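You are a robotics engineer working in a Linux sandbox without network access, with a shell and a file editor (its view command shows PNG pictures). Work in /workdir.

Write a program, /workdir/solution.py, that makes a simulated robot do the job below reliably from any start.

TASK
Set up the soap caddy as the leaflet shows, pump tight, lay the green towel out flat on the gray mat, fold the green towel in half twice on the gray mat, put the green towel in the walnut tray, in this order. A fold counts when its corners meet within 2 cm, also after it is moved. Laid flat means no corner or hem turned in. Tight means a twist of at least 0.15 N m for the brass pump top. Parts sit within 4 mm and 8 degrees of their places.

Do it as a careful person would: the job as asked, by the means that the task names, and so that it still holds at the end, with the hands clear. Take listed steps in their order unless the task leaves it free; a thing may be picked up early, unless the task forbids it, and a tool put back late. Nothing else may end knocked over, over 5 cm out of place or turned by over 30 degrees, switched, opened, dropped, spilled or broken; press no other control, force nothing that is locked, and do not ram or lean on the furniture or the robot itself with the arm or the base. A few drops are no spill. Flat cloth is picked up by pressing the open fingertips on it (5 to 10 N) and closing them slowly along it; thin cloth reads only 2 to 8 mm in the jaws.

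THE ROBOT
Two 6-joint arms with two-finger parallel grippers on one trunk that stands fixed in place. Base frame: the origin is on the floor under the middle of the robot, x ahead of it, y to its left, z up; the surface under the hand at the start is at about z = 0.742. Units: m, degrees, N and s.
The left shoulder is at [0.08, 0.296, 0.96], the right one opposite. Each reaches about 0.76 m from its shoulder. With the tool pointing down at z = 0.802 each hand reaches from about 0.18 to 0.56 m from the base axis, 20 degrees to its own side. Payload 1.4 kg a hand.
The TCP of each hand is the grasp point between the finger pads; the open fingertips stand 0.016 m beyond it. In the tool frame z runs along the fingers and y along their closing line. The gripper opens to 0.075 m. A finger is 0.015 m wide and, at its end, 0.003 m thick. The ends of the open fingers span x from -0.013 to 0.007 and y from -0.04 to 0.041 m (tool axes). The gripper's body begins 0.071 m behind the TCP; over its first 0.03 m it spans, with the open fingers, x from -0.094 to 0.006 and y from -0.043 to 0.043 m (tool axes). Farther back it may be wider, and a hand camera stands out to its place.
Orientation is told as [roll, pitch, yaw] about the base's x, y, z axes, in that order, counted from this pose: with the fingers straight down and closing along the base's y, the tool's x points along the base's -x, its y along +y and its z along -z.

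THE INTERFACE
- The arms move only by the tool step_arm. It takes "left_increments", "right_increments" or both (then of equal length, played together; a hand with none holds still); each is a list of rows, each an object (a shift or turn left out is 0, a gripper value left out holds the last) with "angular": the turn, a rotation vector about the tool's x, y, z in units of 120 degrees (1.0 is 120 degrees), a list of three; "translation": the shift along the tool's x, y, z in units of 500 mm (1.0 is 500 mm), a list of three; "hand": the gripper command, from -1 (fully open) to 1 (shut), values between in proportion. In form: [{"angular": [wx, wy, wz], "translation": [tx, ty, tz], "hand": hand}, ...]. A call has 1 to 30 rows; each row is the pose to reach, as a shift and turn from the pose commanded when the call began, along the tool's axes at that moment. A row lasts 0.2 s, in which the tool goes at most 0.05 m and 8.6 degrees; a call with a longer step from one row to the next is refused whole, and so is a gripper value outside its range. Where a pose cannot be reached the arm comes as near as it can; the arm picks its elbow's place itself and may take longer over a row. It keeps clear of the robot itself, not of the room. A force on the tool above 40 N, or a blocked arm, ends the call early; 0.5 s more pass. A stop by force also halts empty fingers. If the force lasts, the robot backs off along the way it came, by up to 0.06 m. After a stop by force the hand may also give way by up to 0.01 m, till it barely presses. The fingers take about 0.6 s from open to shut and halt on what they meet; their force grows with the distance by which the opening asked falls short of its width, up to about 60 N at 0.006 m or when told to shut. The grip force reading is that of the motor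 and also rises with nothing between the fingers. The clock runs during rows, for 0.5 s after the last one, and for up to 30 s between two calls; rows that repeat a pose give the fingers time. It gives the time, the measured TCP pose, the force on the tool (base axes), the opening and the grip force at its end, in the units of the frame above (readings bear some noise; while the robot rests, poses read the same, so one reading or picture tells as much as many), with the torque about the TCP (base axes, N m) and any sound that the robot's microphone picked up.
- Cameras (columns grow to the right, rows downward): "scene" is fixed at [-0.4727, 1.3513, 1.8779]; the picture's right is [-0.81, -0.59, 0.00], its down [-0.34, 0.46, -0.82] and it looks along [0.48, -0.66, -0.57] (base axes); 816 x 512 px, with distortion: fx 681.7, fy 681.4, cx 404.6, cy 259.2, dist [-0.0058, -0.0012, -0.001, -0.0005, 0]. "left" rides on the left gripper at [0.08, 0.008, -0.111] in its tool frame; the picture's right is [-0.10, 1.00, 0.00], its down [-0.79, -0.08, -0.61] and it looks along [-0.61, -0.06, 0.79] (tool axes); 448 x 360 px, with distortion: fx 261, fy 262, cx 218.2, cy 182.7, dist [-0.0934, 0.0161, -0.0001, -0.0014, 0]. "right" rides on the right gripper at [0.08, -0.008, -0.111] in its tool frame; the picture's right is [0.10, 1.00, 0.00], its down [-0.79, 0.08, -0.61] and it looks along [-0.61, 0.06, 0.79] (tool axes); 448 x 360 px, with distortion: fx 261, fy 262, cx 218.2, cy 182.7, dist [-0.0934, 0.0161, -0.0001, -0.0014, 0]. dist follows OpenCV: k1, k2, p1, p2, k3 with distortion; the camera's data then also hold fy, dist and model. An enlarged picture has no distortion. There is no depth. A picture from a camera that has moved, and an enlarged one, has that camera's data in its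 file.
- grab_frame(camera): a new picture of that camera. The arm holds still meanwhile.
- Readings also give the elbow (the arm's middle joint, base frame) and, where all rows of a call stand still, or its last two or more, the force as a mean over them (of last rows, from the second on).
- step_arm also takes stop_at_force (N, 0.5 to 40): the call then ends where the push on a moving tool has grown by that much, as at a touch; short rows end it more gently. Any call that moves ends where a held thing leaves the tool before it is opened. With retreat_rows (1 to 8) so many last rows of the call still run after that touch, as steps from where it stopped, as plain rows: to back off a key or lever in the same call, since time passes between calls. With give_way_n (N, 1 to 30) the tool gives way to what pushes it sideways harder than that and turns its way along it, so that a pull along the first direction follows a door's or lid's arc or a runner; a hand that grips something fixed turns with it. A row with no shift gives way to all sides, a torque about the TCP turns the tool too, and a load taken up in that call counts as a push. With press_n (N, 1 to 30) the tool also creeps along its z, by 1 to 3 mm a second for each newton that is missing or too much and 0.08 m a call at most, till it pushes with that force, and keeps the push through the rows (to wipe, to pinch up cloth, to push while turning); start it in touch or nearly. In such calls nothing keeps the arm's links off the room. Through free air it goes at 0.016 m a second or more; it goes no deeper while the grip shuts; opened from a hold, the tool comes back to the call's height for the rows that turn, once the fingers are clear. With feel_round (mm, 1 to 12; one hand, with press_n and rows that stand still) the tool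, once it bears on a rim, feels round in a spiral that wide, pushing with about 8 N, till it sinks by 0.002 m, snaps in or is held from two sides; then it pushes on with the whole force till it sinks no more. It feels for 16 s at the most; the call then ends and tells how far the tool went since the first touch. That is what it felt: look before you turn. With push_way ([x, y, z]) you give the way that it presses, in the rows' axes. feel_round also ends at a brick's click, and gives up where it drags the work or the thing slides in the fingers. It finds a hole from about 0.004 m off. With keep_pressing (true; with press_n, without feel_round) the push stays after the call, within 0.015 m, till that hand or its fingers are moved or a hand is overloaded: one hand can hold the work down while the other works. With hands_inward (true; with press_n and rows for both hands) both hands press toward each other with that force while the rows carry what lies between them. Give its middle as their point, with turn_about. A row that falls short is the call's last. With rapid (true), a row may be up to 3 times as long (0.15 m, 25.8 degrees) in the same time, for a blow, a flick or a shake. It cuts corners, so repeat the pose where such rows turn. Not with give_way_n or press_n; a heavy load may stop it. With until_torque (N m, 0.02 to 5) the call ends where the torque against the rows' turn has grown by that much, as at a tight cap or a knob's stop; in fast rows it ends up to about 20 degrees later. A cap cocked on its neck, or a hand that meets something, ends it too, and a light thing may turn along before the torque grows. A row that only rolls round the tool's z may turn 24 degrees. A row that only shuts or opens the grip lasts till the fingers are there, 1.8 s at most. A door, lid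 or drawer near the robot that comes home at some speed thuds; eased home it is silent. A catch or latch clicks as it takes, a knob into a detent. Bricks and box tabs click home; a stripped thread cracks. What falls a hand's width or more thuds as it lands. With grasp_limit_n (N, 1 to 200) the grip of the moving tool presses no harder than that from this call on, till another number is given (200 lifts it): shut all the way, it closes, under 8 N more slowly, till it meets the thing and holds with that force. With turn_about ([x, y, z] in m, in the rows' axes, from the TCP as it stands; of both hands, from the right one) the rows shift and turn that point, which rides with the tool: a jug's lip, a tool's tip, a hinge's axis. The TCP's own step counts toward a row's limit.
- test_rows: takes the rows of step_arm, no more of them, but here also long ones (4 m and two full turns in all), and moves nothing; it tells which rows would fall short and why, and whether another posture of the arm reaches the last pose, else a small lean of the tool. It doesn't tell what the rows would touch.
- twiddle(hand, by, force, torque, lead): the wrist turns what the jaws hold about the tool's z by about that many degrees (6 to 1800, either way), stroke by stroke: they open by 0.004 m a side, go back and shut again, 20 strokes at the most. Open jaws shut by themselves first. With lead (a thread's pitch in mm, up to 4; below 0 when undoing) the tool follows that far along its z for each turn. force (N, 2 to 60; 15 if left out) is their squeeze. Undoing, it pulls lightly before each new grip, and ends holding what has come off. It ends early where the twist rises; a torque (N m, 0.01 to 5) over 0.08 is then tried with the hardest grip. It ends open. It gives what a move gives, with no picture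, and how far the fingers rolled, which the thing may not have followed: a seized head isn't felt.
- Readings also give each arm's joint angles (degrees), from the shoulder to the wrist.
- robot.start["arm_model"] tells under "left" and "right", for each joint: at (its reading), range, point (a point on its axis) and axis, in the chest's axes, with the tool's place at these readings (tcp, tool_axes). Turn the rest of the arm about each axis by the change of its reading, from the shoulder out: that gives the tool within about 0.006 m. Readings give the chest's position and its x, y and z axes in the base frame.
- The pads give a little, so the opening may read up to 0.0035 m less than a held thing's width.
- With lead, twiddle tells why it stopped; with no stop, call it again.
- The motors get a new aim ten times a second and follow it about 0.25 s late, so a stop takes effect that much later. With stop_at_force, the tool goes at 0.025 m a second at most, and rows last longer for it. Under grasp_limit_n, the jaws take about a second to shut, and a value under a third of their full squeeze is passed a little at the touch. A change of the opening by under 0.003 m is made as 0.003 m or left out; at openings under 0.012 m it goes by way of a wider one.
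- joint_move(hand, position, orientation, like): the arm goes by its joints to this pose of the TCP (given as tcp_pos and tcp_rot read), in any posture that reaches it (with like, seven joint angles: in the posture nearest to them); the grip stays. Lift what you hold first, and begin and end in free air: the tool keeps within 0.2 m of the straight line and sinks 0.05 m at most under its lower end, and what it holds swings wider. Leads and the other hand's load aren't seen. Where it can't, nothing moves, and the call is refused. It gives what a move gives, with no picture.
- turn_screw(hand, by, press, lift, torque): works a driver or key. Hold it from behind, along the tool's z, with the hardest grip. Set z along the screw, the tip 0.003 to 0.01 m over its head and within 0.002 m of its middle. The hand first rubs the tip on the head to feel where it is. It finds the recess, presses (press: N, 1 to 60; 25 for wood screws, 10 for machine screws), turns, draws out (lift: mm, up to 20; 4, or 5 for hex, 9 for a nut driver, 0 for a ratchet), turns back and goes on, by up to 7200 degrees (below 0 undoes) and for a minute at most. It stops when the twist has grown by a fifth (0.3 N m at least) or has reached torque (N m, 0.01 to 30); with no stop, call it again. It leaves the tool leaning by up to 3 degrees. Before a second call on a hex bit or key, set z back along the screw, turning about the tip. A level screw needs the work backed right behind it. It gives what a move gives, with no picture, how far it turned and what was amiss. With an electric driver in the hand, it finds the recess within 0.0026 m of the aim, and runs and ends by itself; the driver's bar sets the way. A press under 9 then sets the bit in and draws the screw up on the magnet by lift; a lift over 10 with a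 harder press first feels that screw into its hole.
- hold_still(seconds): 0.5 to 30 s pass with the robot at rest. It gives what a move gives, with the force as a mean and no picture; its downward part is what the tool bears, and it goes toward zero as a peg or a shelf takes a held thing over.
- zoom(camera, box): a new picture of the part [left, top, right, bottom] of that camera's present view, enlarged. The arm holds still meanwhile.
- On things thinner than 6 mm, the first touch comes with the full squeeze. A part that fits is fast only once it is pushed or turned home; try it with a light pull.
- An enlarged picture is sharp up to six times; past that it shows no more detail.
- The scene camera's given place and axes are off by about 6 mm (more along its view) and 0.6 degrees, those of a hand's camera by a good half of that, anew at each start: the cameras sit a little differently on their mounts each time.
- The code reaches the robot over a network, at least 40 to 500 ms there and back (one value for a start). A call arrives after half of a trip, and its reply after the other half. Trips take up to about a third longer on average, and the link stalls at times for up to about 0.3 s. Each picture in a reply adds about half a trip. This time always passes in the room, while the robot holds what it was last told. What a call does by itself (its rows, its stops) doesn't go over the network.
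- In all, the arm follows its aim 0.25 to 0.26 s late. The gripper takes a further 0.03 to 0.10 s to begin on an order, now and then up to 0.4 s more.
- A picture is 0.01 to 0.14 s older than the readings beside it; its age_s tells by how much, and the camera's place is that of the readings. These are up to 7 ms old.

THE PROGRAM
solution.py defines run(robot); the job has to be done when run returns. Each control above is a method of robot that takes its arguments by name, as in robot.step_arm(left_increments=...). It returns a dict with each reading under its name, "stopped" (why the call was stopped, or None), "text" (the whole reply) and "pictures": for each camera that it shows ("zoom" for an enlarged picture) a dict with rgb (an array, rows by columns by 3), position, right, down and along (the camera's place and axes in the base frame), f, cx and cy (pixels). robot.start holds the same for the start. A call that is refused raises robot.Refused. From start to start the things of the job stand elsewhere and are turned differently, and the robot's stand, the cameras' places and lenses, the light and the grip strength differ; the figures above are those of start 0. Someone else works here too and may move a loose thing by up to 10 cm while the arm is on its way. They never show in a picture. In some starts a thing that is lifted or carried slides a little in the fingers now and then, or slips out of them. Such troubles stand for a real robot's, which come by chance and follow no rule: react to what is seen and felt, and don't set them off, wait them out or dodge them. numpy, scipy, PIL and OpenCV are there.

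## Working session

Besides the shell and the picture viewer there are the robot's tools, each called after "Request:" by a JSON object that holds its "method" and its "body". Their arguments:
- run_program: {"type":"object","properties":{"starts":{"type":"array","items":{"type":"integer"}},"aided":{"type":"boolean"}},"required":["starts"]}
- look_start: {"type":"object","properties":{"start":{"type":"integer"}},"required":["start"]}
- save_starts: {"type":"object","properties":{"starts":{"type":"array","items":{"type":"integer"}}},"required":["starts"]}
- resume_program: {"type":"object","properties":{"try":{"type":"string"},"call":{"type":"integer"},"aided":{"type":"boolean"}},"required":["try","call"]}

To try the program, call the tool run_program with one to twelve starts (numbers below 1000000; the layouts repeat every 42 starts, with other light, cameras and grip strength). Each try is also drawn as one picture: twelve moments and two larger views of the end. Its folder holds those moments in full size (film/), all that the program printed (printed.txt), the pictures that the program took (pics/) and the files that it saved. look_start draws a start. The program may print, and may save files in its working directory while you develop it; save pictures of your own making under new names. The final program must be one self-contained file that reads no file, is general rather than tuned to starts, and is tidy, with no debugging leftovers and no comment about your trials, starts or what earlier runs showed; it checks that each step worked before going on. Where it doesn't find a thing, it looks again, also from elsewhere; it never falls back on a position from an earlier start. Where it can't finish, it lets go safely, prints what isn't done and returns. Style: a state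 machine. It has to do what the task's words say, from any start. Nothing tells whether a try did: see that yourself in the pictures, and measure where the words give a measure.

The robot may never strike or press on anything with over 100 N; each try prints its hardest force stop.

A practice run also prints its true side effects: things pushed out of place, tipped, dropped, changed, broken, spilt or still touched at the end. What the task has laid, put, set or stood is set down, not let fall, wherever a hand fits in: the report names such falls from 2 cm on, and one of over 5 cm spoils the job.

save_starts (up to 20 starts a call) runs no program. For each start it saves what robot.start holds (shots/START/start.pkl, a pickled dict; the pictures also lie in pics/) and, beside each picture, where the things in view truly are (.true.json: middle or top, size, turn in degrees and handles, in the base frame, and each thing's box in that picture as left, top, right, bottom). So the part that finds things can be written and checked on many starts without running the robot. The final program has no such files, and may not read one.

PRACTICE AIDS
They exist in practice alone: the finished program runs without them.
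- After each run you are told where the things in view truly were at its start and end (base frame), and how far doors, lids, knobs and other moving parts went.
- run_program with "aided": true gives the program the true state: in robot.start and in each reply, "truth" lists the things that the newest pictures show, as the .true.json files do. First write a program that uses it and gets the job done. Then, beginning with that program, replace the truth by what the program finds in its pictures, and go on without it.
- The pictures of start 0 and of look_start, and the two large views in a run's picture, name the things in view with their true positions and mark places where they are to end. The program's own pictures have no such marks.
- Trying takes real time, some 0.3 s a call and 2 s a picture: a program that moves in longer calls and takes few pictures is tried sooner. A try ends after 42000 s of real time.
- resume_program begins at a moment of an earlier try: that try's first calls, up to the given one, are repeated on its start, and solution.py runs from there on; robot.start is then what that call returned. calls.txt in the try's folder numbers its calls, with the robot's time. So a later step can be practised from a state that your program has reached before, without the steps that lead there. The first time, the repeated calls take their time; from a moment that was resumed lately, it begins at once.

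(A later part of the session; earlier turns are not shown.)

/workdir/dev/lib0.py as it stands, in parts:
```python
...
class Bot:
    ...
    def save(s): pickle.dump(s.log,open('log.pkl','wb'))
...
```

View /workdir/runs/093_start532/film.png

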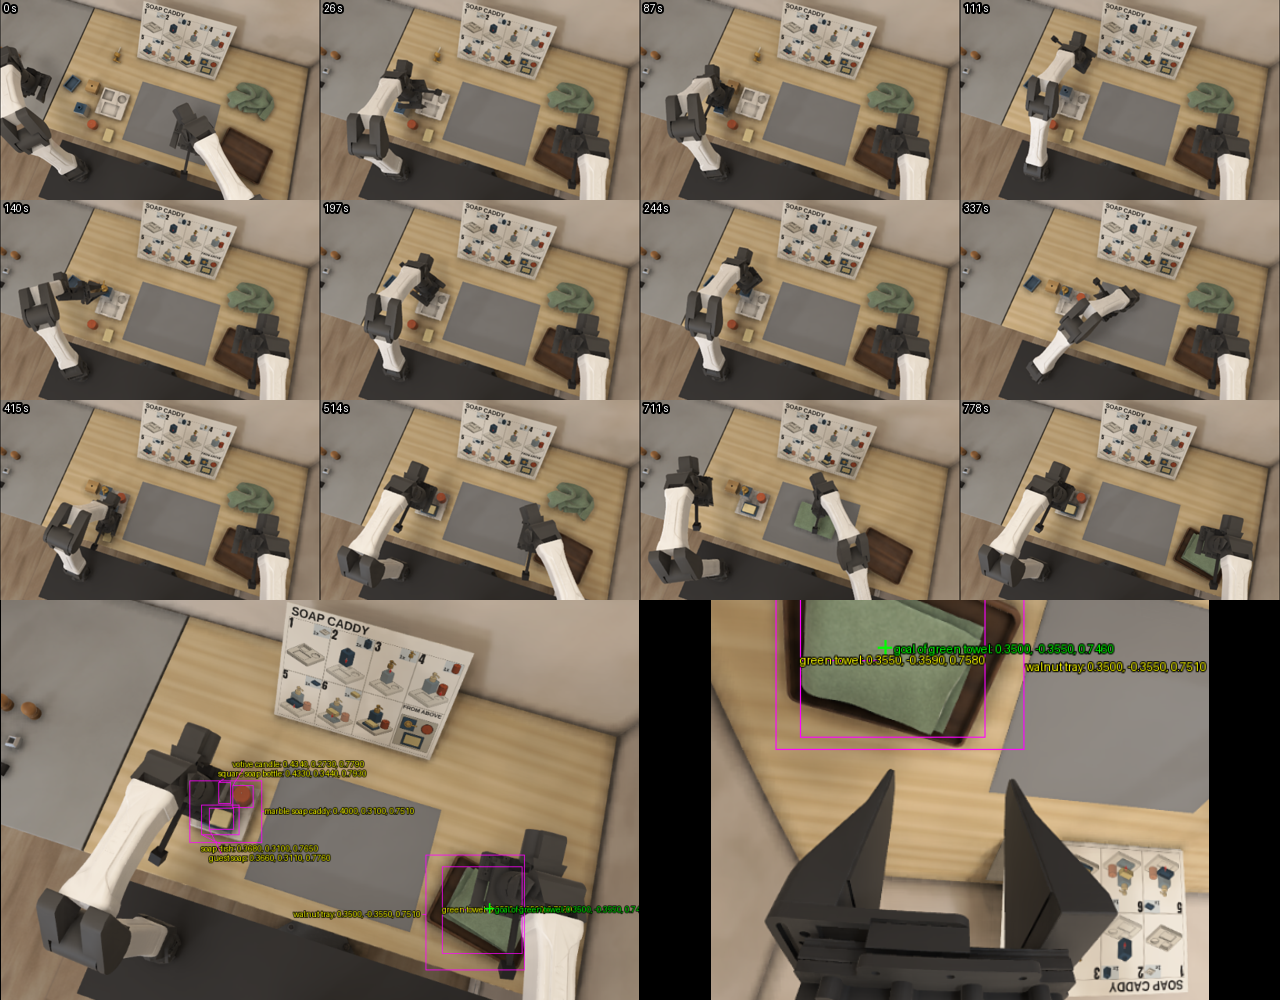

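```bash
cd /workdir; cat dev/src/80_towel.py; cat dev/src/90_job.py
```

```text
# ---------------------------------------------------------------- spreading, folding and stowing the towel

HANDY_REACH = 0.42
NEAREST_HEM = 0.222
CORNER_GAP = 0.0205
CARRYING_RESERVE = 0.002


class Laundry:
    """The steps with the towel. Paths are given as (ahead, left, up) from the middle of the working place."""

    def __init__(self, body, scout):
        self.body, self.scout, self.hands = body, scout, Hands(body)
        self.mat, self.tray = body.things['mat'], body.things['tray']
        self.both = (body.left, body.right)

    def centre(self):
        """Where the flat towel's middle is to lie: on the mat, as handy for the arms as that allows."""
        middle = on_mat(self.mat.pose[:3, 3])
        return middle + np.clip((HANDY_REACH * AHEAD - middle) * [0.35, 0.1, 0], -0.015, 0.022)

    def lies_well(self, patch):
        """Whether the towel is on the mat, and not too near the robot for upright hands."""
        return patch.overhang(self.mat.pose, MAT_SIZE) < 0.014 and patch.outline[:, 0].min() > NEAREST_HEM

    def is_in_tray(self, patch, margin):
        return self.tray.pose is not None and patch.overhang(self.tray.pose, TRAY_SIZE) < margin

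    def span(self):
        return norm(fingertips(self.body.left) - fingertips(self.body.right))

    def look(self, layers=1):
        """The towel on the mat, as both cameras show it."""
        crossing_first = sorted(self.both, key=lambda arm: arm.way * (fingertips(arm) - self.centre())[1])
        views = [self.hands.lookout(arm) for arm in crossing_first]
        patch = self.hands.patch(views, self.centre(), layers)
        if len(patch.unsure):
            views += [self.hands.lookout(arm, 20 * DEG) for arm in self.both]
            patch = self.hands.patch(views, self.centre(), layers)
        return patch

    def look_at(self, arm, place, layers):
        views = []
        for distance in (0.32, 0.3):
            self.body.aim(arm, on_mat(place, 0.02), distance, views, 25 * DEG)
            views.append(self.body.picture(arm))
        return self.hands.patch(views, place, layers)

    def locate(self, layers):
        """The towel wherever it lies: on the mat, else as the hand on its side of the table sees it."""
        patch = self.look(layers)
        if patch.area > 0.006 and abs(patch.middle[1] - self.centre()[1]) < 0.19:
            return patch
        for arm in self.both[::-1]:
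            self.hands.stand_by(self.body.other(arm))
            patch = self.hands.patch(self.scout.sweep(arm), self.centre() + [0.1, 0.3 * arm.way, 0], 4)
            if patch.area > 0.006:
                return self.look_at(arm, patch.middle, 4)
        raise Setback('the towel was not found')

    def lead_both(self, path, span, toe=None, pace=0.025):
        """Leads the hands abreast along a path of (ahead, up), turning them outward to the toe (degrees)."""
        points = self.centre() + np.insert(path, 1, 0, axis=1)
        yaws = None if toe is None else {arm: arm.way * toe * DEG for arm in self.both}
        self.hands.lead({arm: points + span / 2 * arm.way * LEFT for arm in self.both}, yaws, pace)

    def stretch(self, ahead, height, most, toe):
        """Brings the hands abreast and draws them apart until the cloth between them is taut."""
        self.lead_both([(ahead, height)], self.span(), toe)
        while self.span() < most - 0.02:
            before = self.span()
            self.lead_both([(ahead, height)], min(before + 0.045, most))
            print(' span', round(self.span() * 1e3), end='')  # DEV
            if self.span() < before + 0.015:
                break

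    def put_down(self):
        """Lowers what the hands hold of the towel onto the mat, away from the caddy and the tray."""
        places = {arm: fingertips(arm) - self.centre() for arm in self.both if not arm.opening and arm.width > EMPTY}
        for arm in [arm for arm, place in places.items() if place[2] < 0.04]:
            self.hands.let_go([arm], 0.06)
            self.hands.stand_by(arm)
            del places[arm]
        if places:
            most = np.array([0.1, 0.17 if len(places) == 2 else 0.08, 0.035])
            self.hands.lead({arm: [self.centre() + np.clip(place, -most, most)] for arm, place in places.items()})
            self.hands.let_go(places, OPEN)

    def take_heap(self, patch, top_end):
        """Pinches the towel as it lies and gives the arm that holds it.

        It takes the top layers near an end (1 left, -1 right), or else (0) a tip or an edge that is easy to get at.
        """
        hands, random, aside = self.hands, self.body.random, patch.middle[1] - self.centre()[1]
        arm = self.body.left if (patch.middle[1] if abs(aside) < 0.15 else aside) > 0 else self.body.right
        hands.stand_by(self.body.other(arm))
        if top_end:
            spot = on_mat(patch.end(top_end) - 0.03 * top_end * patch.along, 0.02)
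            hands.pinch({arm: hands.poise(arm, spot, bearing(patch.along) + np.arange(4) * np.pi / 2, 0.05)})
            return arm
        tips = patch.sharp_corners() + [patch.corner(-heading(arm.outward(patch.middle) + random.normal() / 2))]
        costs = [hands.approaches(arm, *corner_pinch(tip))[1].min() + 0.4 * rank + 1.2 * random.random()
                 for rank, tip in enumerate(tips)]
        costs[-1] += 1
        print('tips', np.array(costs))  # DEV
        hands.pinch({arm: hands.poise_at_corner(arm, tips[np.argmin(costs)])})
        return arm

    def trail(self, arm):
        """Lets the towel hang from one hand, then lays it out toward that hand's side, its lowest corner trailing."""
        hands, side, here = self.hands, arm.way * LEFT, on_mat(fingertips(arm))
        middle = self.centre() + [-0.04, 0.01 if arm.way > 0 else -0.06, 0]
        inward = unit(middle - here)
        lift = [here + 0.04 * inward + 0.2 * UP, here + 0.12 * inward + 0.34 * UP, middle - 0.18 * side + 0.4 * UP]
        hands.lead({arm: lift}, {arm: -50 * arm.way * DEG})
        arc = [middle + out * side + up * UP for out, up in ((-0.12, 0.36), (0.04, 0.24), (0.18, 0.1))]
        hands.lead({arm: arc}, {arm: -70 * arm.way * DEG})

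    def take_tail(self, arm):
        """Pinches the tip that trails on this hand's side while the other hand holds the towel."""
        for last in (False, True):
            tail = self.hands.patch([self.hands.lookout(arm)], self.centre()).corner(arm.way * LEFT)
            if norm(tail[0] - fingertips(self.body.other(arm))) < 0.19:
                raise Setback('the towel hangs in a lump')
            try:
                return self.hands.pinch({arm: self.hands.poise_at_corner(arm, tail)})
            except Setback:
                if last:
                    raise
                self.hands.let_go([arm])

    def shake_out(self, patch, top_end):
        """Passes the towel from hand to hand until they hold opposite corners, and lays it down doubled."""
        arm = self.take_heap(patch, top_end)
        for passes_left in range(6, -1, -1):
            self.trail(arm)
            self.take_tail(self.body.other(arm))
            note(self, 'trail %s %.3f' % (arm.side, self.span()))  # DEV
            self.stretch(-0.03, 0.1, 0.43, -35)
            note(self, 'stretched %.3f' % self.span())  # DEV
            if self.span() > 0.39 or not passes_left:
                break
            self.lead_both([(-0.03, 0.035)], self.span() - 0.01)
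            self.hands.let_go([arm])
            self.hands.stand_by(arm)
            arm = self.body.other(arm)
        span = self.span() - 0.006
        self.lead_both([(0, 0.24), (0.14, 0.24)], span, -50)
        note(self, 'diagonal %.3f' % self.span(), 1)  # DEV
        arc = [(0.13, 0.215), (0.07, 0.19), (0, 0.15), (-0.07, 0.08), (-0.11, 0.02), (-0.115, 0.006)]
        self.lead_both(arc, span, -70)
        self.hands.let_go(self.both)

    def lay_out(self, edge, way):
        """Lifts the towel by the corners of a long edge and lays it down in a shallow arc, ahead (1) or back (-1)."""
        hands, normal = self.hands, np.cross(edge[0][0] - edge[1][0], UP)
        hands.pinch({arm: hands.poise_at_corner(arm, corner, bearing(normal) + arm.way * way * 35 * DEG)
                     for arm, corner in zip(self.both, edge)})
        note(self, 'edge %d' % way)  # DEV
        hands.lead({arm: [fingertips(arm) + 0.08 * UP] for arm in self.both})
        self.stretch(0, 0.25, 0.34, 20 * way)
        span = self.span() - 0.003
        self.lead_both([(-0.14 * way, 0.25)], span)
        note(self, 'hang %.3f' % self.span(), 1)  # DEV
        arc = np.array([(-0.135, 0.22), (-0.07, 0.19), (0, 0.135), (0.06, 0.07), (0.1, 0.02), (0.115, 0.003)])
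        self.lead_both(arc * [way, 1], span, 35 * way)
        hands.let_go(self.both)

    def seen_corners(self, arm, patch, end, sides, moved, layers):
        """Corners at one end of the towel, which has moved about so far, as this hand's camera shows them."""
        seen = self.hands.patch([self.body.picture(arm)], patch.end(end) + moved, layers, 0.2)
        return [seen.corner(end * patch.along + side * patch.across, patch.square_corner(end, side) + moved)[0]
                for side in sides]

    def corners_meet(self, arm, patch, end, corner, layers, reserve=CARRYING_RESERVE):
        """Whether the layers meet at the place of the far corner at one end, as seen from straight above."""
        place, ways = on_mat(corner, 0.005 * layers), (end * patch.along, patch.across)
        self.body.aim(arm, place, 0.21, insistence=15)
        view = self.body.picture(arm, place - 0.012 * sum(ways), 0.11)
        outer, upper = layer_corners(view, place, ways)
        peek(self, view, corner, ways, layers, outer, upper)  # DEV
        return max(norm(outer), norm(outer - upper)) < CORNER_GAP - reserve

    def fold_lengthwise(self, patch):
        """Lays the near edge on the far one with both hands, drawing the towel closer; tells whether it meets.

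        The hands stop short by the hem that they hold, which unrolls as they open and go on. The upper
        layer goes a little to the left, as the inside of the second fold will push its right end out again.
        """
        hands, ahead, poses = Hands(self.body, 25), patch.across, {}
        for arm in self.both:
            tip, outward = patch.square_corner(arm.way, -1), arm.way * patch.along
            pose = hands.poise(arm, on_mat(tip + 0.012 * ahead - 0.02 * outward), [bearing(-outward)], 0.04)
            poses[arm] = shift(hands.drift(arm, tip, outward - ahead)) @ pose
        hands.pinch(poses)
        note(self, 'pinched')  # DEV

        def lead(origins, path):
            hands.lead({arm: [on_mat(origins[arm] + forth * ahead, up) for forth, up in path] for arm in self.both},
                       pace=0.013)

        draw = np.clip(patch.middle[0] + 0.065 - HANDY_REACH, 0, 0.125)
        aside = {arm: between(poses[arm], arm.pose())[0] @ patch.along - 0.018 * arm.way + 0.007 for arm in self.both}
        lead({arm: fingertips(arm) for arm in self.both}, [(-draw, 0.03), (0.033 - draw, 0.055), (0.113 - draw, 0.09)])
        corners = {arm: self.seen_corners(arm, patch, arm.way, [1], -(draw + 0.01) * ahead, 1)[0] for arm in self.both}
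        goals = {arm: corners[arm] - (0.036 - 0.003 * arm.way) * ahead + aside[arm] * patch.along for arm in self.both}
        note(self, 'apex')  # DEV
        lead(goals, [(-0.035, 0.065), (-0.015, 0.045), (0, 0.03)])
        lead(goals, [(0, 0.02)])
        note(self, 'over')  # DEV
        self.body.set_jaws(self.both, 0.03, wait=3)
        lead(goals, [(0.025, 0.022), (0.02, 0.08)])
        return all(self.corners_meet(arm, patch, arm.way, corners[arm], 2) for arm in self.both)

    def poise_at_end(self, hands, arm, patch, bite, opening, layers, lean=0.0):
        """Gives the pose to pinch the middle of the folded towel's right end, one finger coming down beside it."""
        mark = patch.end(-1)
        pose = hands.poise(arm, on_mat(mark + bite * patch.along), [bearing(patch.across)], opening, -lean)
        return shift(hands.drift(arm, mark, -patch.along, layers) @ patch.along * patch.along) @ pose

    def fold_across(self, patch):
        """Lays the right end on the left one, drawing the towel toward the right arm; tells whether it meets.

        The ends are lined up by the crease, which lies flatter than the open corners and so shows more truly.
        At full stretch the hand has to tilt, which throws the hem ahead.
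        """
        hands, arm = Hands(self.body, 10), self.body.right

        def lead(near, far, path):
            throw = 0.18 * np.clip(near[1] - 0.105, 0, 0.06)
            origin = near + (far - near) @ patch.along / 2 * patch.along + (from_crease - throw) * patch.across
            hands.lead({arm: [on_mat(origin + forth * patch.along, up) for forth, up in path]}, pace=0.015)

        hands.stand_by(self.body.left)
        pose = self.poise_at_end(hands, arm, patch, 0.012, 0.055, 2, 5 * DEG)
        self.body.glide(arm, shift(-0.02 * patch.across) @ arm.pose())
        near, far = self.seen_corners(arm, patch, -1, (-1, 1), 0, 2)
        hands.pinch({arm: pose})
        from_crease = (fingertips(arm) - near) @ patch.across - 0.002
        note(self, 'pinched %.1f' % (from_crease * 1e3))  # DEV
        draw = max(patch.end(1)[1] - max(self.mat.pose[1, 3], 0.09), 0)
        lead(near, far, [(0.01 - draw / 3, 0.04), (0.04 - draw, 0.1), (0.12 - draw, 0.12), (0.18 - draw, 0.135),
                         (0.25 - draw, 0.095)])
        near, far = self.seen_corners(arm, patch, 1, (-1, 1), -draw * patch.along, 2)
        note(self, 'near')  # DEV
        lead(near, far, [(-0.043, 0.045)])
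        lead(near, far, [(-0.041, 0.032)])
        note(self, 'over')  # DEV
        hands.let_go([arm], 0.04)
        hands.stand_by(self.body.right)
        return self.corners_meet(self.body.left, patch, 1, far - 0.007 * patch.along, 4)

    def look_in_tray(self):
        """Finds the tray anew, and gives what shows of the towel in and around it."""
        arm = self.body.right
        if self.tray.pose is None:
            self.scout.search(arm, self.tray, [])
        patch = self.look_at(arm, self.tray.centre(), 4)
        if not self.scout.confirm(patch.views[-1:], self.tray):
            self.scout.search(arm, self.tray, patch.views)
        return patch

    def stow(self, patch):
        """Draws the folded towel into the tray by its closed end, which keeps its layers in line.

        They would slide if it hung free or scraped hard over the rim, so it is only half lifted, a little more there.
        """
        hands, arm = self.hands, self.body.right
        hands.stand_by(self.body.left)
        self.look_in_tray()
        pose = self.poise_at_end(hands, arm, patch, 0.025, OPEN, 4, 14 * DEG)
        hands.pinch({arm: pose})
        note(self, 'pinched')  # DEV
        swing = wrap(bearing(self.tray.pose[:3, 1]) - bearing(patch.along), np.pi)
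        middle = on_mat(patch.middle + between(pose, arm.pose())[0] - 0.015 * patch.along)
        move = shift(self.tray.pose[:3, 3] + 0.006 * UP) @ turn('z', swing) @ shift(-middle)

        def stops(*path):
            return [shift(back * patch.along + up * UP) @ arm.pose() for back, up in path]

        leaving, landing = stops((0, 0), (0, 0.03), (-0.02, 0.06)), move @ stops((0.01, 0.025), (0.01, 0.004))
        crossing = move @ stops((0.15, 0.06), (0.09, 0.08), (0.05, 0.08), (0.025, 0.05))
        for part in ([*leaving, *crossing[crossing[:, 1, 3] < leaving[-1][1, 3]], landing[0]], landing):
            hands.carry({arm: np.vstack([line(a, b, 0.004, 2 * DEG) for a, b in zip(part, part[1:])])}, 0.008)
        hands.let_go([arm], 0.06)


# ---------------------------------------------------------------- the job

class Job:
    """The state machine. Each state does its step, checks it, and gives the next state.

    The steps with the towel are checked by the state that looks at it. A setback leads through the
    states that free the hands back to the step, or to the one that it builds on, a limited number of times.
    """
    LOOK = 'look at the towel'
    GOALS = ('bottle in its pocket', 'pump on and tight', 'candle in its pocket', 'dish in its pocket',
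             'soap in the dish', 'towel flat on the mat', 'first fold', 'second fold', 'towel neatly in the tray')
    BASES = {'seat the pump': 'seat the bottle', 'tighten the pump': 'seat the bottle',
             'seat the soap': 'seat the dish'}
    TRIES, TOWEL_TRIES = 10, 50

    def __init__(self, robot):
        self.body = Body(robot)
        self.scout = Scout(self.body)
        self.fitter = Fitter(self.body, self.scout)
        self.laundry = Laundry(self.body, self.scout)
        self.reached, self.resume = 0, None
        self.towel, self.is_askew, self.lays = None, False, []
        self.folds = self.carries = self.shakes = 0
        self.repeated_states = {
            'find the things': self.find_things,
            'seat the bottle': lambda: self.seat('bottle', 1, 'seat the pump'),
            'seat the pump': lambda: self.seat('pump', 1, 'tighten the pump'),
            'tighten the pump': self.tighten_pump,
            'seat the candle': lambda: self.seat('candle', 3, 'seat the dish'),
            'seat the dish': lambda: self.seat('dish', 4, 'seat the soap'),
            'seat the soap': lambda: self.seat('soap', 4, 'check the caddy'),
            'check the caddy': self.check_caddy,
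            'find the tray': self.find_tray,
            'check the tray': self.check_tray,
        }
        self.towel_states = {
            self.LOOK: self.look_at_towel,
            'shake the towel out': self.shake_out,
            'open the towel': self.open_out,
            'lay the towel flat': self.lay_flat,
            'fold the towel': self.fold,
            'put the towel in the tray': self.stow,
        }
        self.hand_states = {'set down': self.set_down, 'let go': self.let_go, 'withdraw': self.withdraw}

    def find_things(self):
        self.scout.survey_left()
        return 'seat the bottle'

    def seat(self, name, reached, following):
        if name == 'bottle':
            self.fitter.clear_the_way()
        self.fitter.place(name)
        self.reached = reached
        return following

    def tighten_pump(self):
        if not self.fitter.tighten():
            return 'seat the bottle'
        self.reached = 2
        return 'seat the candle'

    def check_caddy(self):
        """Looks whether all parts still sit in their places; goes back to the first that does not."""
        doubtful = self.scout.doubtful_parts(self.body.left)
        for name in [name for name in SEATS if name in doubtful]:
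            if not self.fitter.is_seated(name):
                self.reached = list(SEATS).index(name)
                return f'seat the {name}'
        self.reached = 5
        return 'find the tray'

    def find_tray(self):
        self.scout.survey_right()
        return self.LOOK

    def look_at_towel(self):
        """Checks the last step with the towel and chooses the one that it needs next.

        It is not pulled out of the tray again, as the light tray would come along.
        """
        towel = self.towel = self.laundry.locate(2 ** self.folds)
        note(self.laundry, 'look f%d a%.2f %s mis %.0f over %.0f c%d' % (self.folds, towel.share(self.folds), (towel.size * 1e3).round(), towel.misfit(self.folds) * 1e3, towel.overhang(self.laundry.mat.pose, MAT_SIZE) * 1e3, towel.creases(self.folds)), 2)  # DEV
        in_place = self.carries < 3 if self.carries else self.laundry.lies_well(towel)
        if towel.is_neat(self.folds) and in_place and not self.is_askew:
            self.reached = 6 + self.folds
            return 'fold the towel' if self.folds < 2 else 'put the towel in the tray'
        if self.carries and self.laundry.is_in_tray(towel, 0.05):
            return 'withdraw'
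        self.reached = 5
        if not self.folds and towel.share() > 0.68 and self.lays.count('ahead') < 4:
            return 'lay the towel flat'
        if not self.folds and towel.share() > 0.4 and np.ptp(towel.outline[:, 1]) > 0.36 and not self.lays:
            return 'open the towel'
        return 'shake the towel out'

    def shake_out(self):
        """Starts over with the towel. A packet is opened by its top layers, and so is a lump at every other try."""
        top_end = (1 if self.folds else (0, 1, 0, -1)[self.shakes % 4]) if self.towel.share() < 0.35 else 0
        self.is_askew, self.lays, self.folds, self.carries, self.shakes = False, [], 0, 0, self.shakes + 1
        self.laundry.shake_out(self.towel, top_end)
        self.shakes = 0
        return self.LOOK

    def open_out(self):
        self.lays.append('open')
        self.laundry.lay_out(self.towel.upper_edge(), 1)
        return self.LOOK

    def lay_flat(self):
        """Lays the towel anew by its far edge; where that edge needs to hang free, once by the near one."""
        far, near = (norm(left[0] - right[0]) for left, right in map(self.towel.edge, (1, -1)))
        patience = 2 if self.towel.share() > 0.955 else 1
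        is_stuck = far < min(near - 0.015, 0.325) or self.lays[-patience:] == ['ahead'] * patience
        way = -1 if is_stuck and self.lays[-1:] != ['back'] else 1
        self.lays.append('ahead' if way > 0 else 'back')
        self.laundry.lay_out(self.towel.edge(way), way)
        return self.LOOK

    def fold(self):
        self.is_askew = not (self.laundry.fold_across if self.folds else self.laundry.fold_lengthwise)(self.towel)
        self.folds += 1
        return self.LOOK

    def stow(self):
        self.carries += 1
        self.laundry.stow(self.towel)
        return 'check the tray'

    def check_tray(self):
        towel = self.laundry.look_in_tray()
        note(self.laundry, 'tray a%.2f %s mis %.0f over %.0f at %s' % (towel.share(2), (towel.size * 1e3).round(), towel.misfit(2) * 1e3, towel.overhang(self.laundry.tray.pose, TRAY_SIZE) * 1e3, ((towel.middle - self.laundry.tray.centre())[:2] * 1e3).round()), 2)  # DEV
        if not (towel.is_neat(2) and self.laundry.is_in_tray(towel, 0.008)):
            return self.LOOK
        if self.laundry.corners_meet(self.body.right, towel, 1, towel.square_corner(1, 1), 4, reserve=0):
            self.reached = len(self.GOALS)
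        return 'withdraw'

    def set_down(self):
        """Puts down what the hands still hold."""
        body = self.body
        if self.towel:
            self.laundry.put_down()
        elif body.left.held and body.left.width > 0.012:
            self.fitter.set_aside()
        return 'let go'

    def let_go(self):
        """Opens the jaws and lifts them clear; a part that they still hold is let straight down first."""
        body = self.body
        for arm in (body.left, body.right):
            if arm.held and arm.width > 0.012:
                self.fitter.let_down()
            if arm.held:
                arm.held.pose, arm.held = None, None
            if not arm.opening:
                body.set_jaws([arm], min(OPEN, arm.width + 0.012))
            if arm.pose()[2, 3] < TABLE + 0.15:
                body.rise(arm, 0.08)
        return self.resume

    def withdraw(self):
        for arm in (self.body.right, self.body.left):
            self.body.park(arm)

    def after_setback(self, state):
        if state in self.hand_states:
            return {'set down': 'let go', 'let go': self.resume, 'withdraw': None}[state]
        self.resume = self.BASES.get(state, state) if state in self.repeated_states else self.LOOK
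        return 'set down'

    def run(self, state='find the things'):
        states, tries = {**self.repeated_states, **self.towel_states, **self.hand_states}, Counter()
        while state:
            tries[state] += state not in self.hand_states
            if tries[state] > (self.TRIES if state in self.repeated_states else self.TOWEL_TRIES):
                state = 'withdraw'
            try:
                checkpoint(self.body, state, lays=self.lays, folds=self.folds)  # DEV
                state = states[state]()
            except Exception as trouble:
                if not isinstance(trouble, Setback): print('!! CRASH', traceback.format_exc())  # DEV
                print(f'Setback in "{state}": {trouble}')
                state = self.after_setback(state)
        missing = self.GOALS[self.reached:]
        print('Not done: ' + ', '.join(missing) if missing else 'All done')


def run(robot):
    Job(robot).run()
```

```bash
cd /workdir; ls runs/093_start532/film runs/093_start537/film; python - <<'E'
from PIL import Image
import glob
fs=sorted(glob.glob('runs/093_start532/film/*'))
im=Image.open(fs[10]);print(fs[10],im.size)
w,h=im.size
im.crop((int(w*.22),int(h*.3),int(w*.48),int(h*.7))).resize((848,816),Image.LANCZOS).save('dev/a.png')
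E
cat runs/093_start537/printed.txt
```

```text
runs/093_start532/film:
00_0s.png
01_26s.png
02_87s.png
03_111s.png
04_140s.png
05_197s.png
06_244s.png
07_337s.png
08_415s.png
09_514s.png
10_711s.png
11_778s.png

runs/093_start537/film:
00_0s.png
01_35s.png
02_90s.png
03_127s.png
04_185s.png
05_262s.png
06_326s.png
07_448s.png
08_614s.png
09_805s.png
10_899s.png
11_1009s.png
runs/093_start532/film/10_711s.png (640, 400)
All done
```

View /workdir/runs/093_start537/film.png

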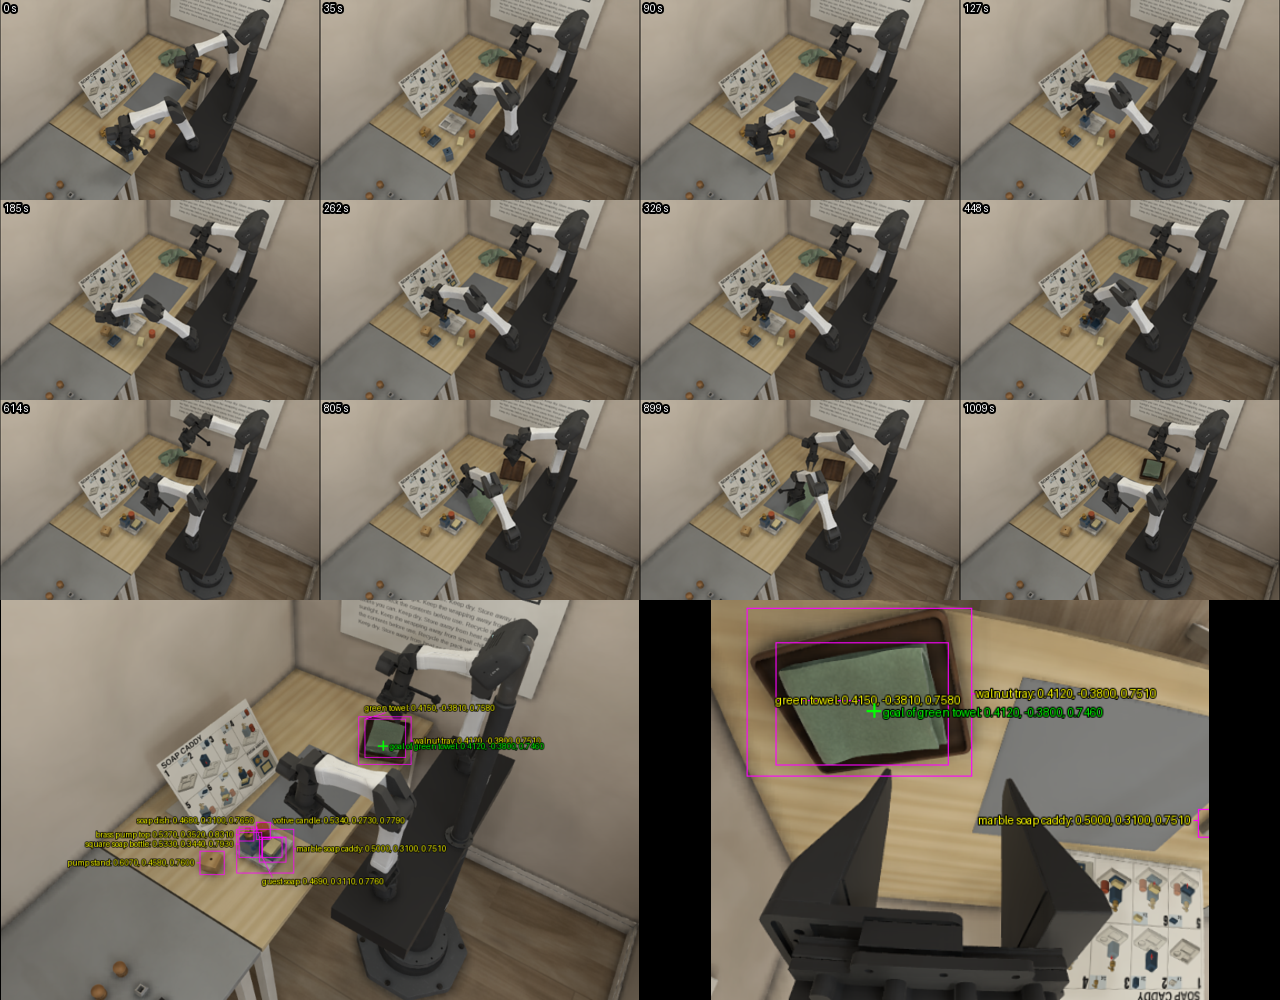

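View /workdir/dev/a.png

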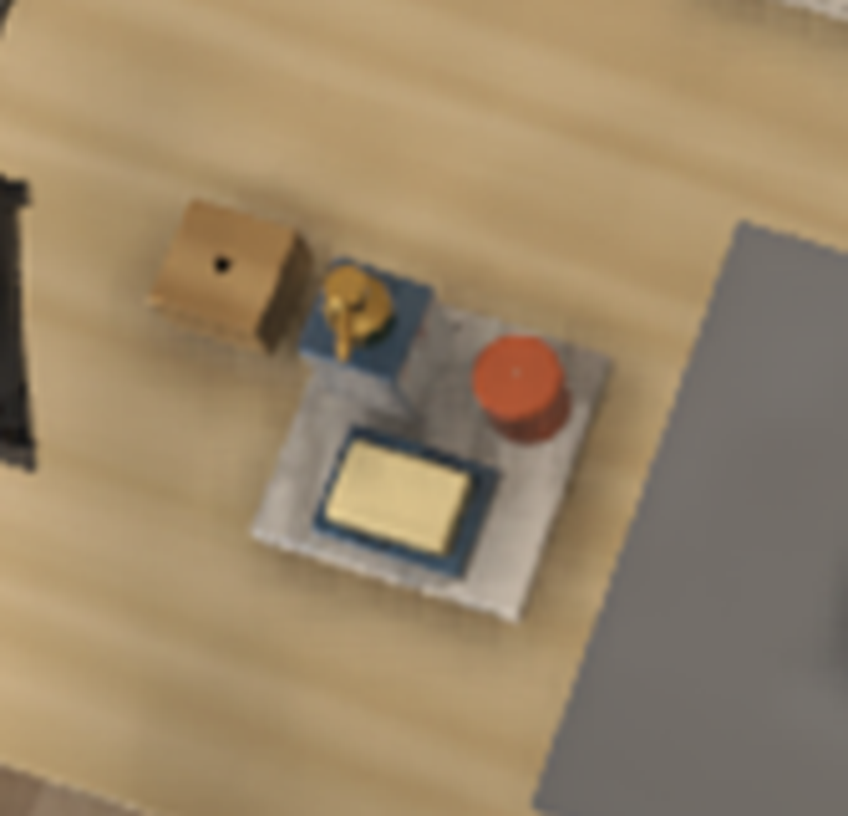

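```bash
cd /workdir/dev; python lg.py 093_start537 528 570 right | cut -c1-220; ls ../runs/093_start537/pics | grep png | awk -F_ '$1>=520 && $1<=640' | tr '\n' ' '; cat src/70_cloth.py
```

```text
521_zoom.png 523_zoom.png 525_zoom.png 527_zoom.png 529_zoom.png 532_zoom.png 534_zoom.png 536_zoom.png 538_zoom.png 540_zoom.png 542_zoom.png 544_zoom.png 546_zoom.png 548_zoom.png 551_zoom.png 553_zoom.png 555_zoom.png 557_zoom.png 559_zoom.png 561_zoom.png 564_zoom.png 566_zoom.png 568_zoom.png 570_zoom.png 572_zoom.png 574_zoom.png 576_zoom.png 579_zoom.png 581_zoom.png 584_zoom.png 593_zoom.png 595_zoom.png 612_zoom.png 614_zoom.png 626_zoom.png 628_zoom.png 631_zoom.png 633_zoom.png # ---------------------------------------------------------------- seeing and holding cloth

TOWEL_SIZES = np.array([(0.355, 0.255), (0.355, 0.128), (0.18, 0.13)])
NEAT = ((0.954, 0.015, 40), (0.95, 0.012, 40), (0.88, 0.018, 130))
TIP = np.array([0.0, 0.0, FINGERTIP])
AHEAD, LEFT = np.eye(3)[:2]
EMPTY = 0.0008
HOVER = 0.06


def on_mat(place, height=0.0):
    return np.append(place[:2], MAT_TOP + height)


def fingertips(arm):
    return apply(arm.pose(), TIP)


def corner_pinch(corner, yaw=None):
    """The spot, yaws and opening for a pinch at a corner; unless a yaw is given, the jaws close across it."""
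    tip, inward = corner
    return on_mat(tip + 0.018 * inward), bearing(inward) + np.array([0, np.pi]) if yaw is None else [yaw], 0.05


def layer_corners(view, place, ways):
    """Where folded cloth has its outermost corner and that of its top layer, along two ways from a place.

    The top layer is the inmost stretch of cloth that no edge crosses.
    """
    steps = np.arange(-0.06, 0.03, 0.0005)
    pixels = view.project(place + steps[:, None] * ways[0] + steps[:, None, None] * ways[1])
    green = sample(view.likeness(GREEN), pixels) > 0.5
    down, right = np.gradient(np.log(sample(view.rgb.mean(-1), pixels) + 4))
    slope = np.hypot(cv2.GaussianBlur(down, (0, 0), 3, sigmaY=0.6), cv2.GaussianBlur(right, (0, 0), 0.6, sigmaY=3))
    plain = green & (slope < 3.2 * np.median(np.append(slope[green], 0)))
    corners = []
    for mask in (green, plain):
        labels = cv2.connectedComponents(cv2.erode(np.uint8(mask), disc(8)))[1]
        inmost = labels == np.bincount(labels[:40, :40].ravel(), minlength=2)[1:].argmax() + 1
        row, column = np.unravel_index((inmost + steps + steps[:, None]).argmax(), inmost.shape)
        corners.append(steps[[column, row]] + 0.004)
    return corners


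class Patch:
    """The towel as these views show it from above: its outline, and where that runs out of sight.

    The smallest rectangle around it has its length along a direction that points to the left.
    """
    CELL = 0.002

    def __init__(self, views, around, solids, layers=1, reach=0.4):
        self.views, self.solids = views, solids
        green, hidden = True, False
        for height in (0.002 * layers, 0.005 * layers):
            self.chart = Chart(around[:2] - reach, around[:2] + reach, MAT_TOP + height, self.CELL)
            total, count = self.chart.votes(views, GREEN, solids)
            green, hidden = green & (total > 0.5 * count), hidden | (count == 0)
        green = cv2.morphologyEx(cv2.morphologyEx(np.uint8(green), cv2.MORPH_OPEN, disc(1)), cv2.MORPH_CLOSE, disc(3))
        rings = cv2.findContours(green, cv2.RETR_EXTERNAL, cv2.CHAIN_APPROX_NONE)[0]
        ring = max(rings, key=cv2.contourArea, default=np.zeros((3, 1, 2), np.int32))
        self.area = cv2.contourArea(ring) * self.CELL ** 2
        self.outline = self.chart.place(ring[:, 0])
        self.mask = cv2.drawContours(np.zeros_like(green), [ring], 0, 1, -1)
        self.inside = self.chart.points[self.mask > 0]
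        self.middle = self.inside.mean(0)
        self.unsure = self.outline[cv2.dilate(np.uint8(hidden), disc(3))[ring[:, 0, 1], ring[:, 0, 0]] > 0]
        box = self.chart.place(cv2.boxPoints(cv2.minAreaRect(ring)))
        sides = sorted(np.diff(box[:3], axis=0), key=norm, reverse=True)
        self.size = norm(np.array(sides))
        self.along = heading(bearing(sides[0]) % np.pi)
        self.across = np.cross(self.along, UP)

    def corner(self, way, near=None, within=0.04):
        """The outline's farthest point that way (near a place, if given), and the direction from it into the cloth."""
        reach = self.outline @ unit(way)
        if near is not None:
            reach -= 10 * np.maximum(norm((self.outline - near)[:, :2]) - within, 0)
        tip = self.outline[reach > reach.max() - 0.0015]
        tip = tip[norm(tip - self.outline[reach.argmax()]) < 0.015].mean(0)
        inside = self.inside - tip
        return tip, unit(inside[norm(inside) < 0.04].sum(0))

    def sharp_corners(self):
        before, after = (unit(np.roll(self.outline, k, 0) - self.outline) for k in (14, -14))
        sharpness = norm(before + after) * np.sign(np.cross(before, after)[:, 2])
        found = []
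        while sharpness.max() > 1:
            best = sharpness.argmax()
            found.append(self.corner(-before[best] - after[best], self.outline[best], 0.01))
            sharpness[norm(self.outline - self.outline[best]) < 0.035] = 0
        return found

    def square_corner(self, end, side):
        """Where a rectangular towel has its corner: at the left or right end (1, -1), far or near (1, -1)."""
        return self.corner(end * self.along + side * self.across)[0]

    def end(self, end):
        """The middle of a rectangular towel's left or right end."""
        return (self.square_corner(end, 1) + self.square_corner(end, -1)) / 2

    def misfit(self, folds):
        """How far the outline and its corners are off the rectangle of a towel with so many folds."""
        half, axes = TOWEL_SIZES[folds] / 2, np.array([self.along, self.across])
        signs = np.array(list(itertools.product((-1, 1), repeat=2)))
        corners = np.array([self.square_corner(*sign) for sign in signs])
        short = (half - (corners - self.middle) @ axes.T * signs).sum(-1) / np.sqrt(2)
        beyond = (np.abs((self.outline - self.middle) @ axes.T) - half).max(-1)
        return max(short.max(), np.abs(beyond).max())

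    def share(self, folds=0):
        """Its area as a share of that of a towel with so many folds."""
        return self.area / TOWEL_SIZES[folds].prod()

    def creases(self, folds):
        """How many cells well within the outline show an edge or a ridge of cloth."""
        counts = []
        for view in self.views:
            light = blur(np.log(sample(view.rgb[..., 1], view.project(self.chart.points)) + 4), 1.0)
            within = cv2.erode(self.mask * view.shows(self.chart.points, self.solids), disc(8 + 2 * folds)) > 0
            counts.append((np.hypot(*np.gradient(light))[within] > 0.045).sum())
        return max(counts)

    def is_neat(self, folds):
        """Whether it is a towel that lies flat or evenly folded, with no corner or hem turned in."""
        share, misfit, creases = NEAT[folds]
        return self.share(folds) > share and self.misfit(folds) < misfit and self.creases(folds) < creases

    def overhang(self, pose, size):
        """How far the outline passes beyond a rectangle."""
        return (np.abs(apply(inverse(pose), self.outline)[:, :2]) - np.array(size[:2]) / 2).max()

    def hem(self, start, end):
        """From 0 to 1: how plainly an edge of cloth runs all the way from one place to another."""
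        across = np.cross(UP, unit(end - start)) * np.linspace(-0.008, 0.008, 17)[:, None]
        strip = np.linspace(start, end, 100)[:, None] + across
        total, count = np.zeros((2, len(strip)))
        for view in self.views:
            light = np.log(sample(view.rgb, view.project(strip)) + 4)
            contrast = norm(np.diff(cv2.GaussianBlur(light, (0, 0), 0.7, sigmaY=3), axis=1)).max(1) / 0.025
            contrast += np.ptp(sample(view.likeness(GREEN), view.project(strip)), axis=1) > 0.8
            seen = view.shows(strip, self.solids).all(1)
            total, count = total + seen * np.minimum(contrast, 1), count + seen
        return (total / np.maximum(count, 1)).sum() / max((count > 0).sum(), 1)

    def edge(self, side):
        """The left and right corners on the far (1) or near (-1) side of a towel that lies about flat."""
        return [self.corner(end * LEFT + side * AHEAD) for end in (1, -1)]

    def upper_edge(self):
        """The left and right corners of the upper flap's long edge, for a towel folded along its diagonal."""
        edges = []
        for end in (1, -1):
            wedge, inward = self.corner(end * LEFT), -end * LEFT
            starts = [wedge[0] + 0.06 * inward + rise * AHEAD for rise in np.arange(0.025, 0.066, 0.01)]
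            ends = [wedge[0] + 0.18 * inward + rise * AHEAD for rise in np.arange(0.09, 0.151, 0.01)]
            plain = max(self.hem(*pair) for pair in itertools.product(starts, ends))
            edges.append(([wedge, self.corner(AHEAD + 0.7 * inward)][::end], plain))
        print(' flaps', [round(e[1], 2) for e in edges])  # DEV
        return ranked(edges)[0][0]


class Hands:
    """Pinches cloth, and leads it along paths of the fingertips with one hand or both.

    The steadier they are, the less the hands tilt or swerve to ease their reach.
    """

    def __init__(self, body, steadiness=1):
        self.body, self.steadiness = body, steadiness

    def patch(self, views, around, layers=1, reach=0.4):
        tray = self.body.things['tray']
        return Patch(views, around, self.body.solids(tray), layers, reach)

    def strain(self, arm, poses, opening, shun_other=True):
        """The cost of each of these hand poses in reach and room."""
        joints = arm.solve(poses)
        cost = shortfall(np.minimum(leeway(joints), joints[..., 2] - 43 * DEG), -DEG, 12 * DEG)
        obstacles = self.body.obstacles(arm)[:None if shun_other else -1]
        some = np.isfinite(cost)
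        room = arm.room(joints[some], obstacles, finger_points(opening)[::2] - [0, 0, 0.012])
        cost[some] += shortfall(room, 0.0, 0.012)
        return cost

    def go_to_best(self, arm, poses, costs):
        if not np.isfinite(costs.min()):
            raise Setback(f'the {arm.side} hand lacks the reach or the room')
        self.body.travel(arm, poses[costs.argmin()])

    def approaches(self, arm, spot, yaws, opening, lean=0.0):
        """Hand poses for a pinch at a spot, turned about to one of the yaws, and their costs.

        The jaws have to keep clear of the tray's rim all the way as they close.
        """
        yaw, swerve, tilt = grid(yaws, np.arange(-60, 61, 5) * DEG, np.arange(-30, 51, 5) * DEG)
        poses = hand_pose(spot + opening / 2 * abs(np.sin(lean)) * UP, yaw + swerve, tilt, lean) @ shift(-TIP)
        costs = self.strain(arm, poses, opening) + self.strain(arm, raised(poses, HOVER), opening)
        costs += self.steadiness * (3 * tilt ** 2 + 6 * swerve ** 2)
        swept = apply(poses, np.linspace(-0.5, 0.5, 9)[:, None] * opening * LEFT)
        costs[gap(swept, 0.0, self.body.things['tray'].solids()) < 0.013] = np.inf
        return poses, costs + 0.3 * wrap(yaw - arm.outward(spot)) ** 2

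    def poise(self, arm, spot, yaws, opening, lean=0.0):
        """Brings the open hand over a spot; gives the pose to pinch in."""
        poses, costs = self.approaches(arm, spot, yaws, opening, lean)
        p = poses[costs.argmin()]; print('poise', arm.side, spot * 1e3, round(costs.min(), 1), np.array([wrap(bearing(p[:3, 1]) - np.pi / 2 - yaws[0], np.pi), np.arcsin(p[2, 0])]) / DEG)  # DEV
        arm.opening = opening
        self.go_to_best(arm, raised(poses, HOVER), costs)
        return poses[costs.argmin()]

    def drift(self, arm, mark, outward, layers=1):
        """How far a mark on the outline lies from where it was taken to be, as the poised hand's camera shows it."""
        patch = self.patch([self.body.picture(arm)], mark, layers, 0.05)
        offset = on_mat(patch.corner(outward, mark, 0.015)[0]) - on_mat(mark)
        print(' drift', arm.side, offset * 1e3)  # DEV
        if norm(offset) > 0.025:
            raise Setback('the towel has moved')
        return offset

    def poise_at_corner(self, arm, corner, yaw=None):
        pose = self.poise(arm, *corner_pinch(corner, yaw))
        return shift(self.drift(arm, corner[0], -corner[1])) @ pose

    def pinch(self, poses):
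        """Comes down to these poses (by arm), presses the fingertips on the cloth and closes them along it."""
        body = self.body
        for height in (0.015, 0.0):
            body.follow({arm: [raised(pose, height)] for arm, pose in poses.items()}, pace=0.01)
        rows = {f'{arm.side}_increments': [as_row(np.eye(4), arm.opening * min(1, k / 8)) for k in range(11, -2, -1)]
                for arm in poses}
        if not body.send(**rows, press_n=5, grasp_limit_n=FULL_SQUEEZE):
            body.set_jaws(poses, 0.0, wait=3)
        for arm in poses:
            arm.opening = 0.0
            print(' pinched', arm.side, arm.width, between(poses[arm], arm.pose())[0] * 1e3)  # DEV
        if min(arm.width for arm in poses) < EMPTY:
            raise Setback('the jaws missed the towel')

    def course(self, arm, points, yaws, partner):
        """Hand poses along a path of the fingertips: steady, upright and near the yaws, as reach and room allow.

        Where the other hand has a path too, each arm keeps to its side of the middle between the two.
        """
        swerve, tilt = grid(np.arange(-60, 61, 15) * DEG, np.arange(-30, 81, 10) * DEG)
        poses = hand_pose(points[:, None], yaws[:, None] + swerve, tilt) @ shift(-TIP)
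        costs = self.strain(arm, poses, 0.005, partner is None) + self.steadiness * (tilt ** 2 + swerve ** 2)
        if partner is not None:
            centres, radii = arm.balls(arm.solve(poses))
            room = arm.way * (centres - (points + partner)[:, None, None] / 2)[..., 1] - radii
            costs += np.clip(1 - room.min(-1) / 0.015, 0, 4) ** 2
        before, total, trail = arm.pose()[None], np.zeros(1), []
        for row, cost in zip(poses, costs):
            steps = total + 8 * cdist(row[:, :3, :3].reshape(-1, 9), before[:, :3, :3].reshape(-1, 9)) ** 2
            before, total = row, steps.min(1) + cost
            trail.append(steps.argmin(1))
        if not np.isfinite(total.min()):
            raise Setback(f'the {arm.side} hand cannot lead the towel there')
        chosen = [total.argmin()]
        for previous in trail[:0:-1]:
            chosen.append(previous[chosen[-1]])
        print(' course', arm.side, np.array([swerve[chosen[0]], tilt[chosen[0]]]) / DEG, end='')  # DEV
        return poses[np.arange(len(points)), chosen[::-1]]

    def lead(self, ways, yaws=None, pace=0.025):
        """Moves the fingertips through points (equally many, by arm), the hands turning toward the yaws."""
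        corners = {arm: np.vstack([fingertips(arm), way]) for arm, way in ways.items()}
        lengths = np.max([norm(np.diff(points, axis=0)) for points in corners.values()], 0)
        moments = np.hstack([np.linspace(k, k + 1, int(length / 0.03) + 2)[1:] for k, length in enumerate(lengths)])
        paths, courses = {arm: resample(points, range(len(points)), moments) for arm, points in corners.items()}, {}
        for arm, path in paths.items():
            turns = hand_yaw(arm) + np.linspace(0, wrap(yaws[arm] - hand_yaw(arm)) if yaws else 0, len(moments))
            courses[arm] = self.course(arm, path, turns, paths.get(self.body.other(arm)))
        for poses in zip(*courses.values()) if len(ways) == 2 else ():
            one, other = (arm.obstacle(arm.solve(pose)) for arm, pose in zip(courses, poses))
            if gap(one.centres, one.radii, [other]) < 0.005:
                raise Setback('the hands would meet')
        self.carry(courses, pace)
        for arm in ways if len(ways) == 2 else ():
            self.note_pull(arm, courses[arm][-1])

    def carry(self, courses, pace):
        if not self.body.follow(courses, pace=pace) or min(arm.width for arm in courses) < EMPTY:
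            raise Setback('the towel slipped or caught on something')

    def note_pull(self, arm, goal):
        """Taut cloth holds a hand back from its goal; the next move must not add that to the command again."""
        away = unit(fingertips(arm) - fingertips(self.body.other(arm)))
        behind = max(between(arm.pose(), goal)[0] @ away, 0.0)
        arm.wind = arm.wind + arm.solve(shift(behind * away) @ arm.pose()) - arm.solve(arm.pose())

    def let_go(self, arms, opening=0.045):
        self.body.set_jaws(arms, opening, wait=3)
        for arm in arms:
            self.body.rise(arm)

    def stand_by(self, arm):
        """Swings the arm out of the other's way, as far as there is room."""
        swings = np.arange(-10, 26, 5)
        poses = np.array([self.body.posture(arm, swing, 0.26, 0.99, 10) for swing in swings])
        self.go_to_best(arm, poses, self.strain(arm, poses, OPEN) - 0.01 * swings)

    def lookout(self, arm, upward=0.0):
        """A view of the mat from high over the hand's half of it."""
        mat = self.body.things['mat'].pose[:3, 3]
        height, tilt = grid(np.arange(0.28, 0.43, 0.01), np.arange(0, 31, 5) * DEG)
        eyes = mat + np.stack([-0.16 - height * np.tan(tilt + 3 * DEG), 0.15 * arm.way + 0 * tilt, height], -1)
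        poses = hand_pose(eyes, 0, tilt + upward) @ shift(-arm.rig.mount()[:3, 3])
        arm.opening = 0.015
        self.go_to_best(arm, poses, self.strain(arm, poses, 0.02) + tilt - 8 * height)
        return self.body.picture(arm)

Traceback (most recent call last):
  File "/workdir/dev/lg.py", line 4, in <module>
    f=open(f'/workdir/runs/{run}/log.pkl','rb')
FileNotFoundError: [Errno 2] No such file or directory: '/workdir/runs/093_start537/log.pkl'
```

```bash
cd /workdir/dev; sed -n '528,570p' ../runs/093_start537/calls.txt | cut -c1-200; python - <<'E'
from PIL import Image, ImageDraw
ns=[564,566,568,570,572,574,576,579,581,584,593,595]
W=400
out=Image.new('RGB',(W*4,3*322))
for i,n in enumerate(ns):
    im=Image.open(f'../runs/093_start537/pics/{n}_zoom.png').convert('RGB').resize((W,322))
    ImageDraw.Draw(im).text((4,4),str(n),fill=(255,0,0))
    out.paste(im,((i%4)*W,(i//4)*322))
out.save('a.png')
E
```

```text
528 678.1 s step_arm
529 678.3 s zoom
530 680.4 s step_arm
531 680.6 s zoom
532 686.8 s step_arm
533 687.0 s zoom
534 691.4 s step_arm
535 691.8 s zoom
536 693.9 s step_arm
537 696.3 s step_arm
538 696.5 s zoom
539 698.7 s step_arm
540 699.9 s step_arm
541 706.0 s step_arm
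542 712.8 s step_arm
543 716.1 s step_arm
544 720.9 s step_arm
545 723.1 s step_arm
546 723.3 s zoom
547 727.0 s step_arm
548 727.2 s zoom
549 729.1 s step_arm
550 730.2 s step_arm
551 735.4 s step_arm
552 738.0 s step_arm
553 739.1 s step_arm
554 740.1 s step_arm
555 741.1 s step_arm
556 742.1 s step_arm
557 743.6 s step_arm
558 745.2 s step_arm
559 746.9 s step_arm
560 749.5 s step_arm
561 755.0 s step_arm
562 759.8 s step_arm
563 761.9 s step_arm
564 762.1 s zoom
565 765.9 s step_arm
566 766.1 s zoom
567 768.2 s step_arm
568 769.3 s step_arm
569 779.0 s step_arm
570 780.8 s step_arm
```

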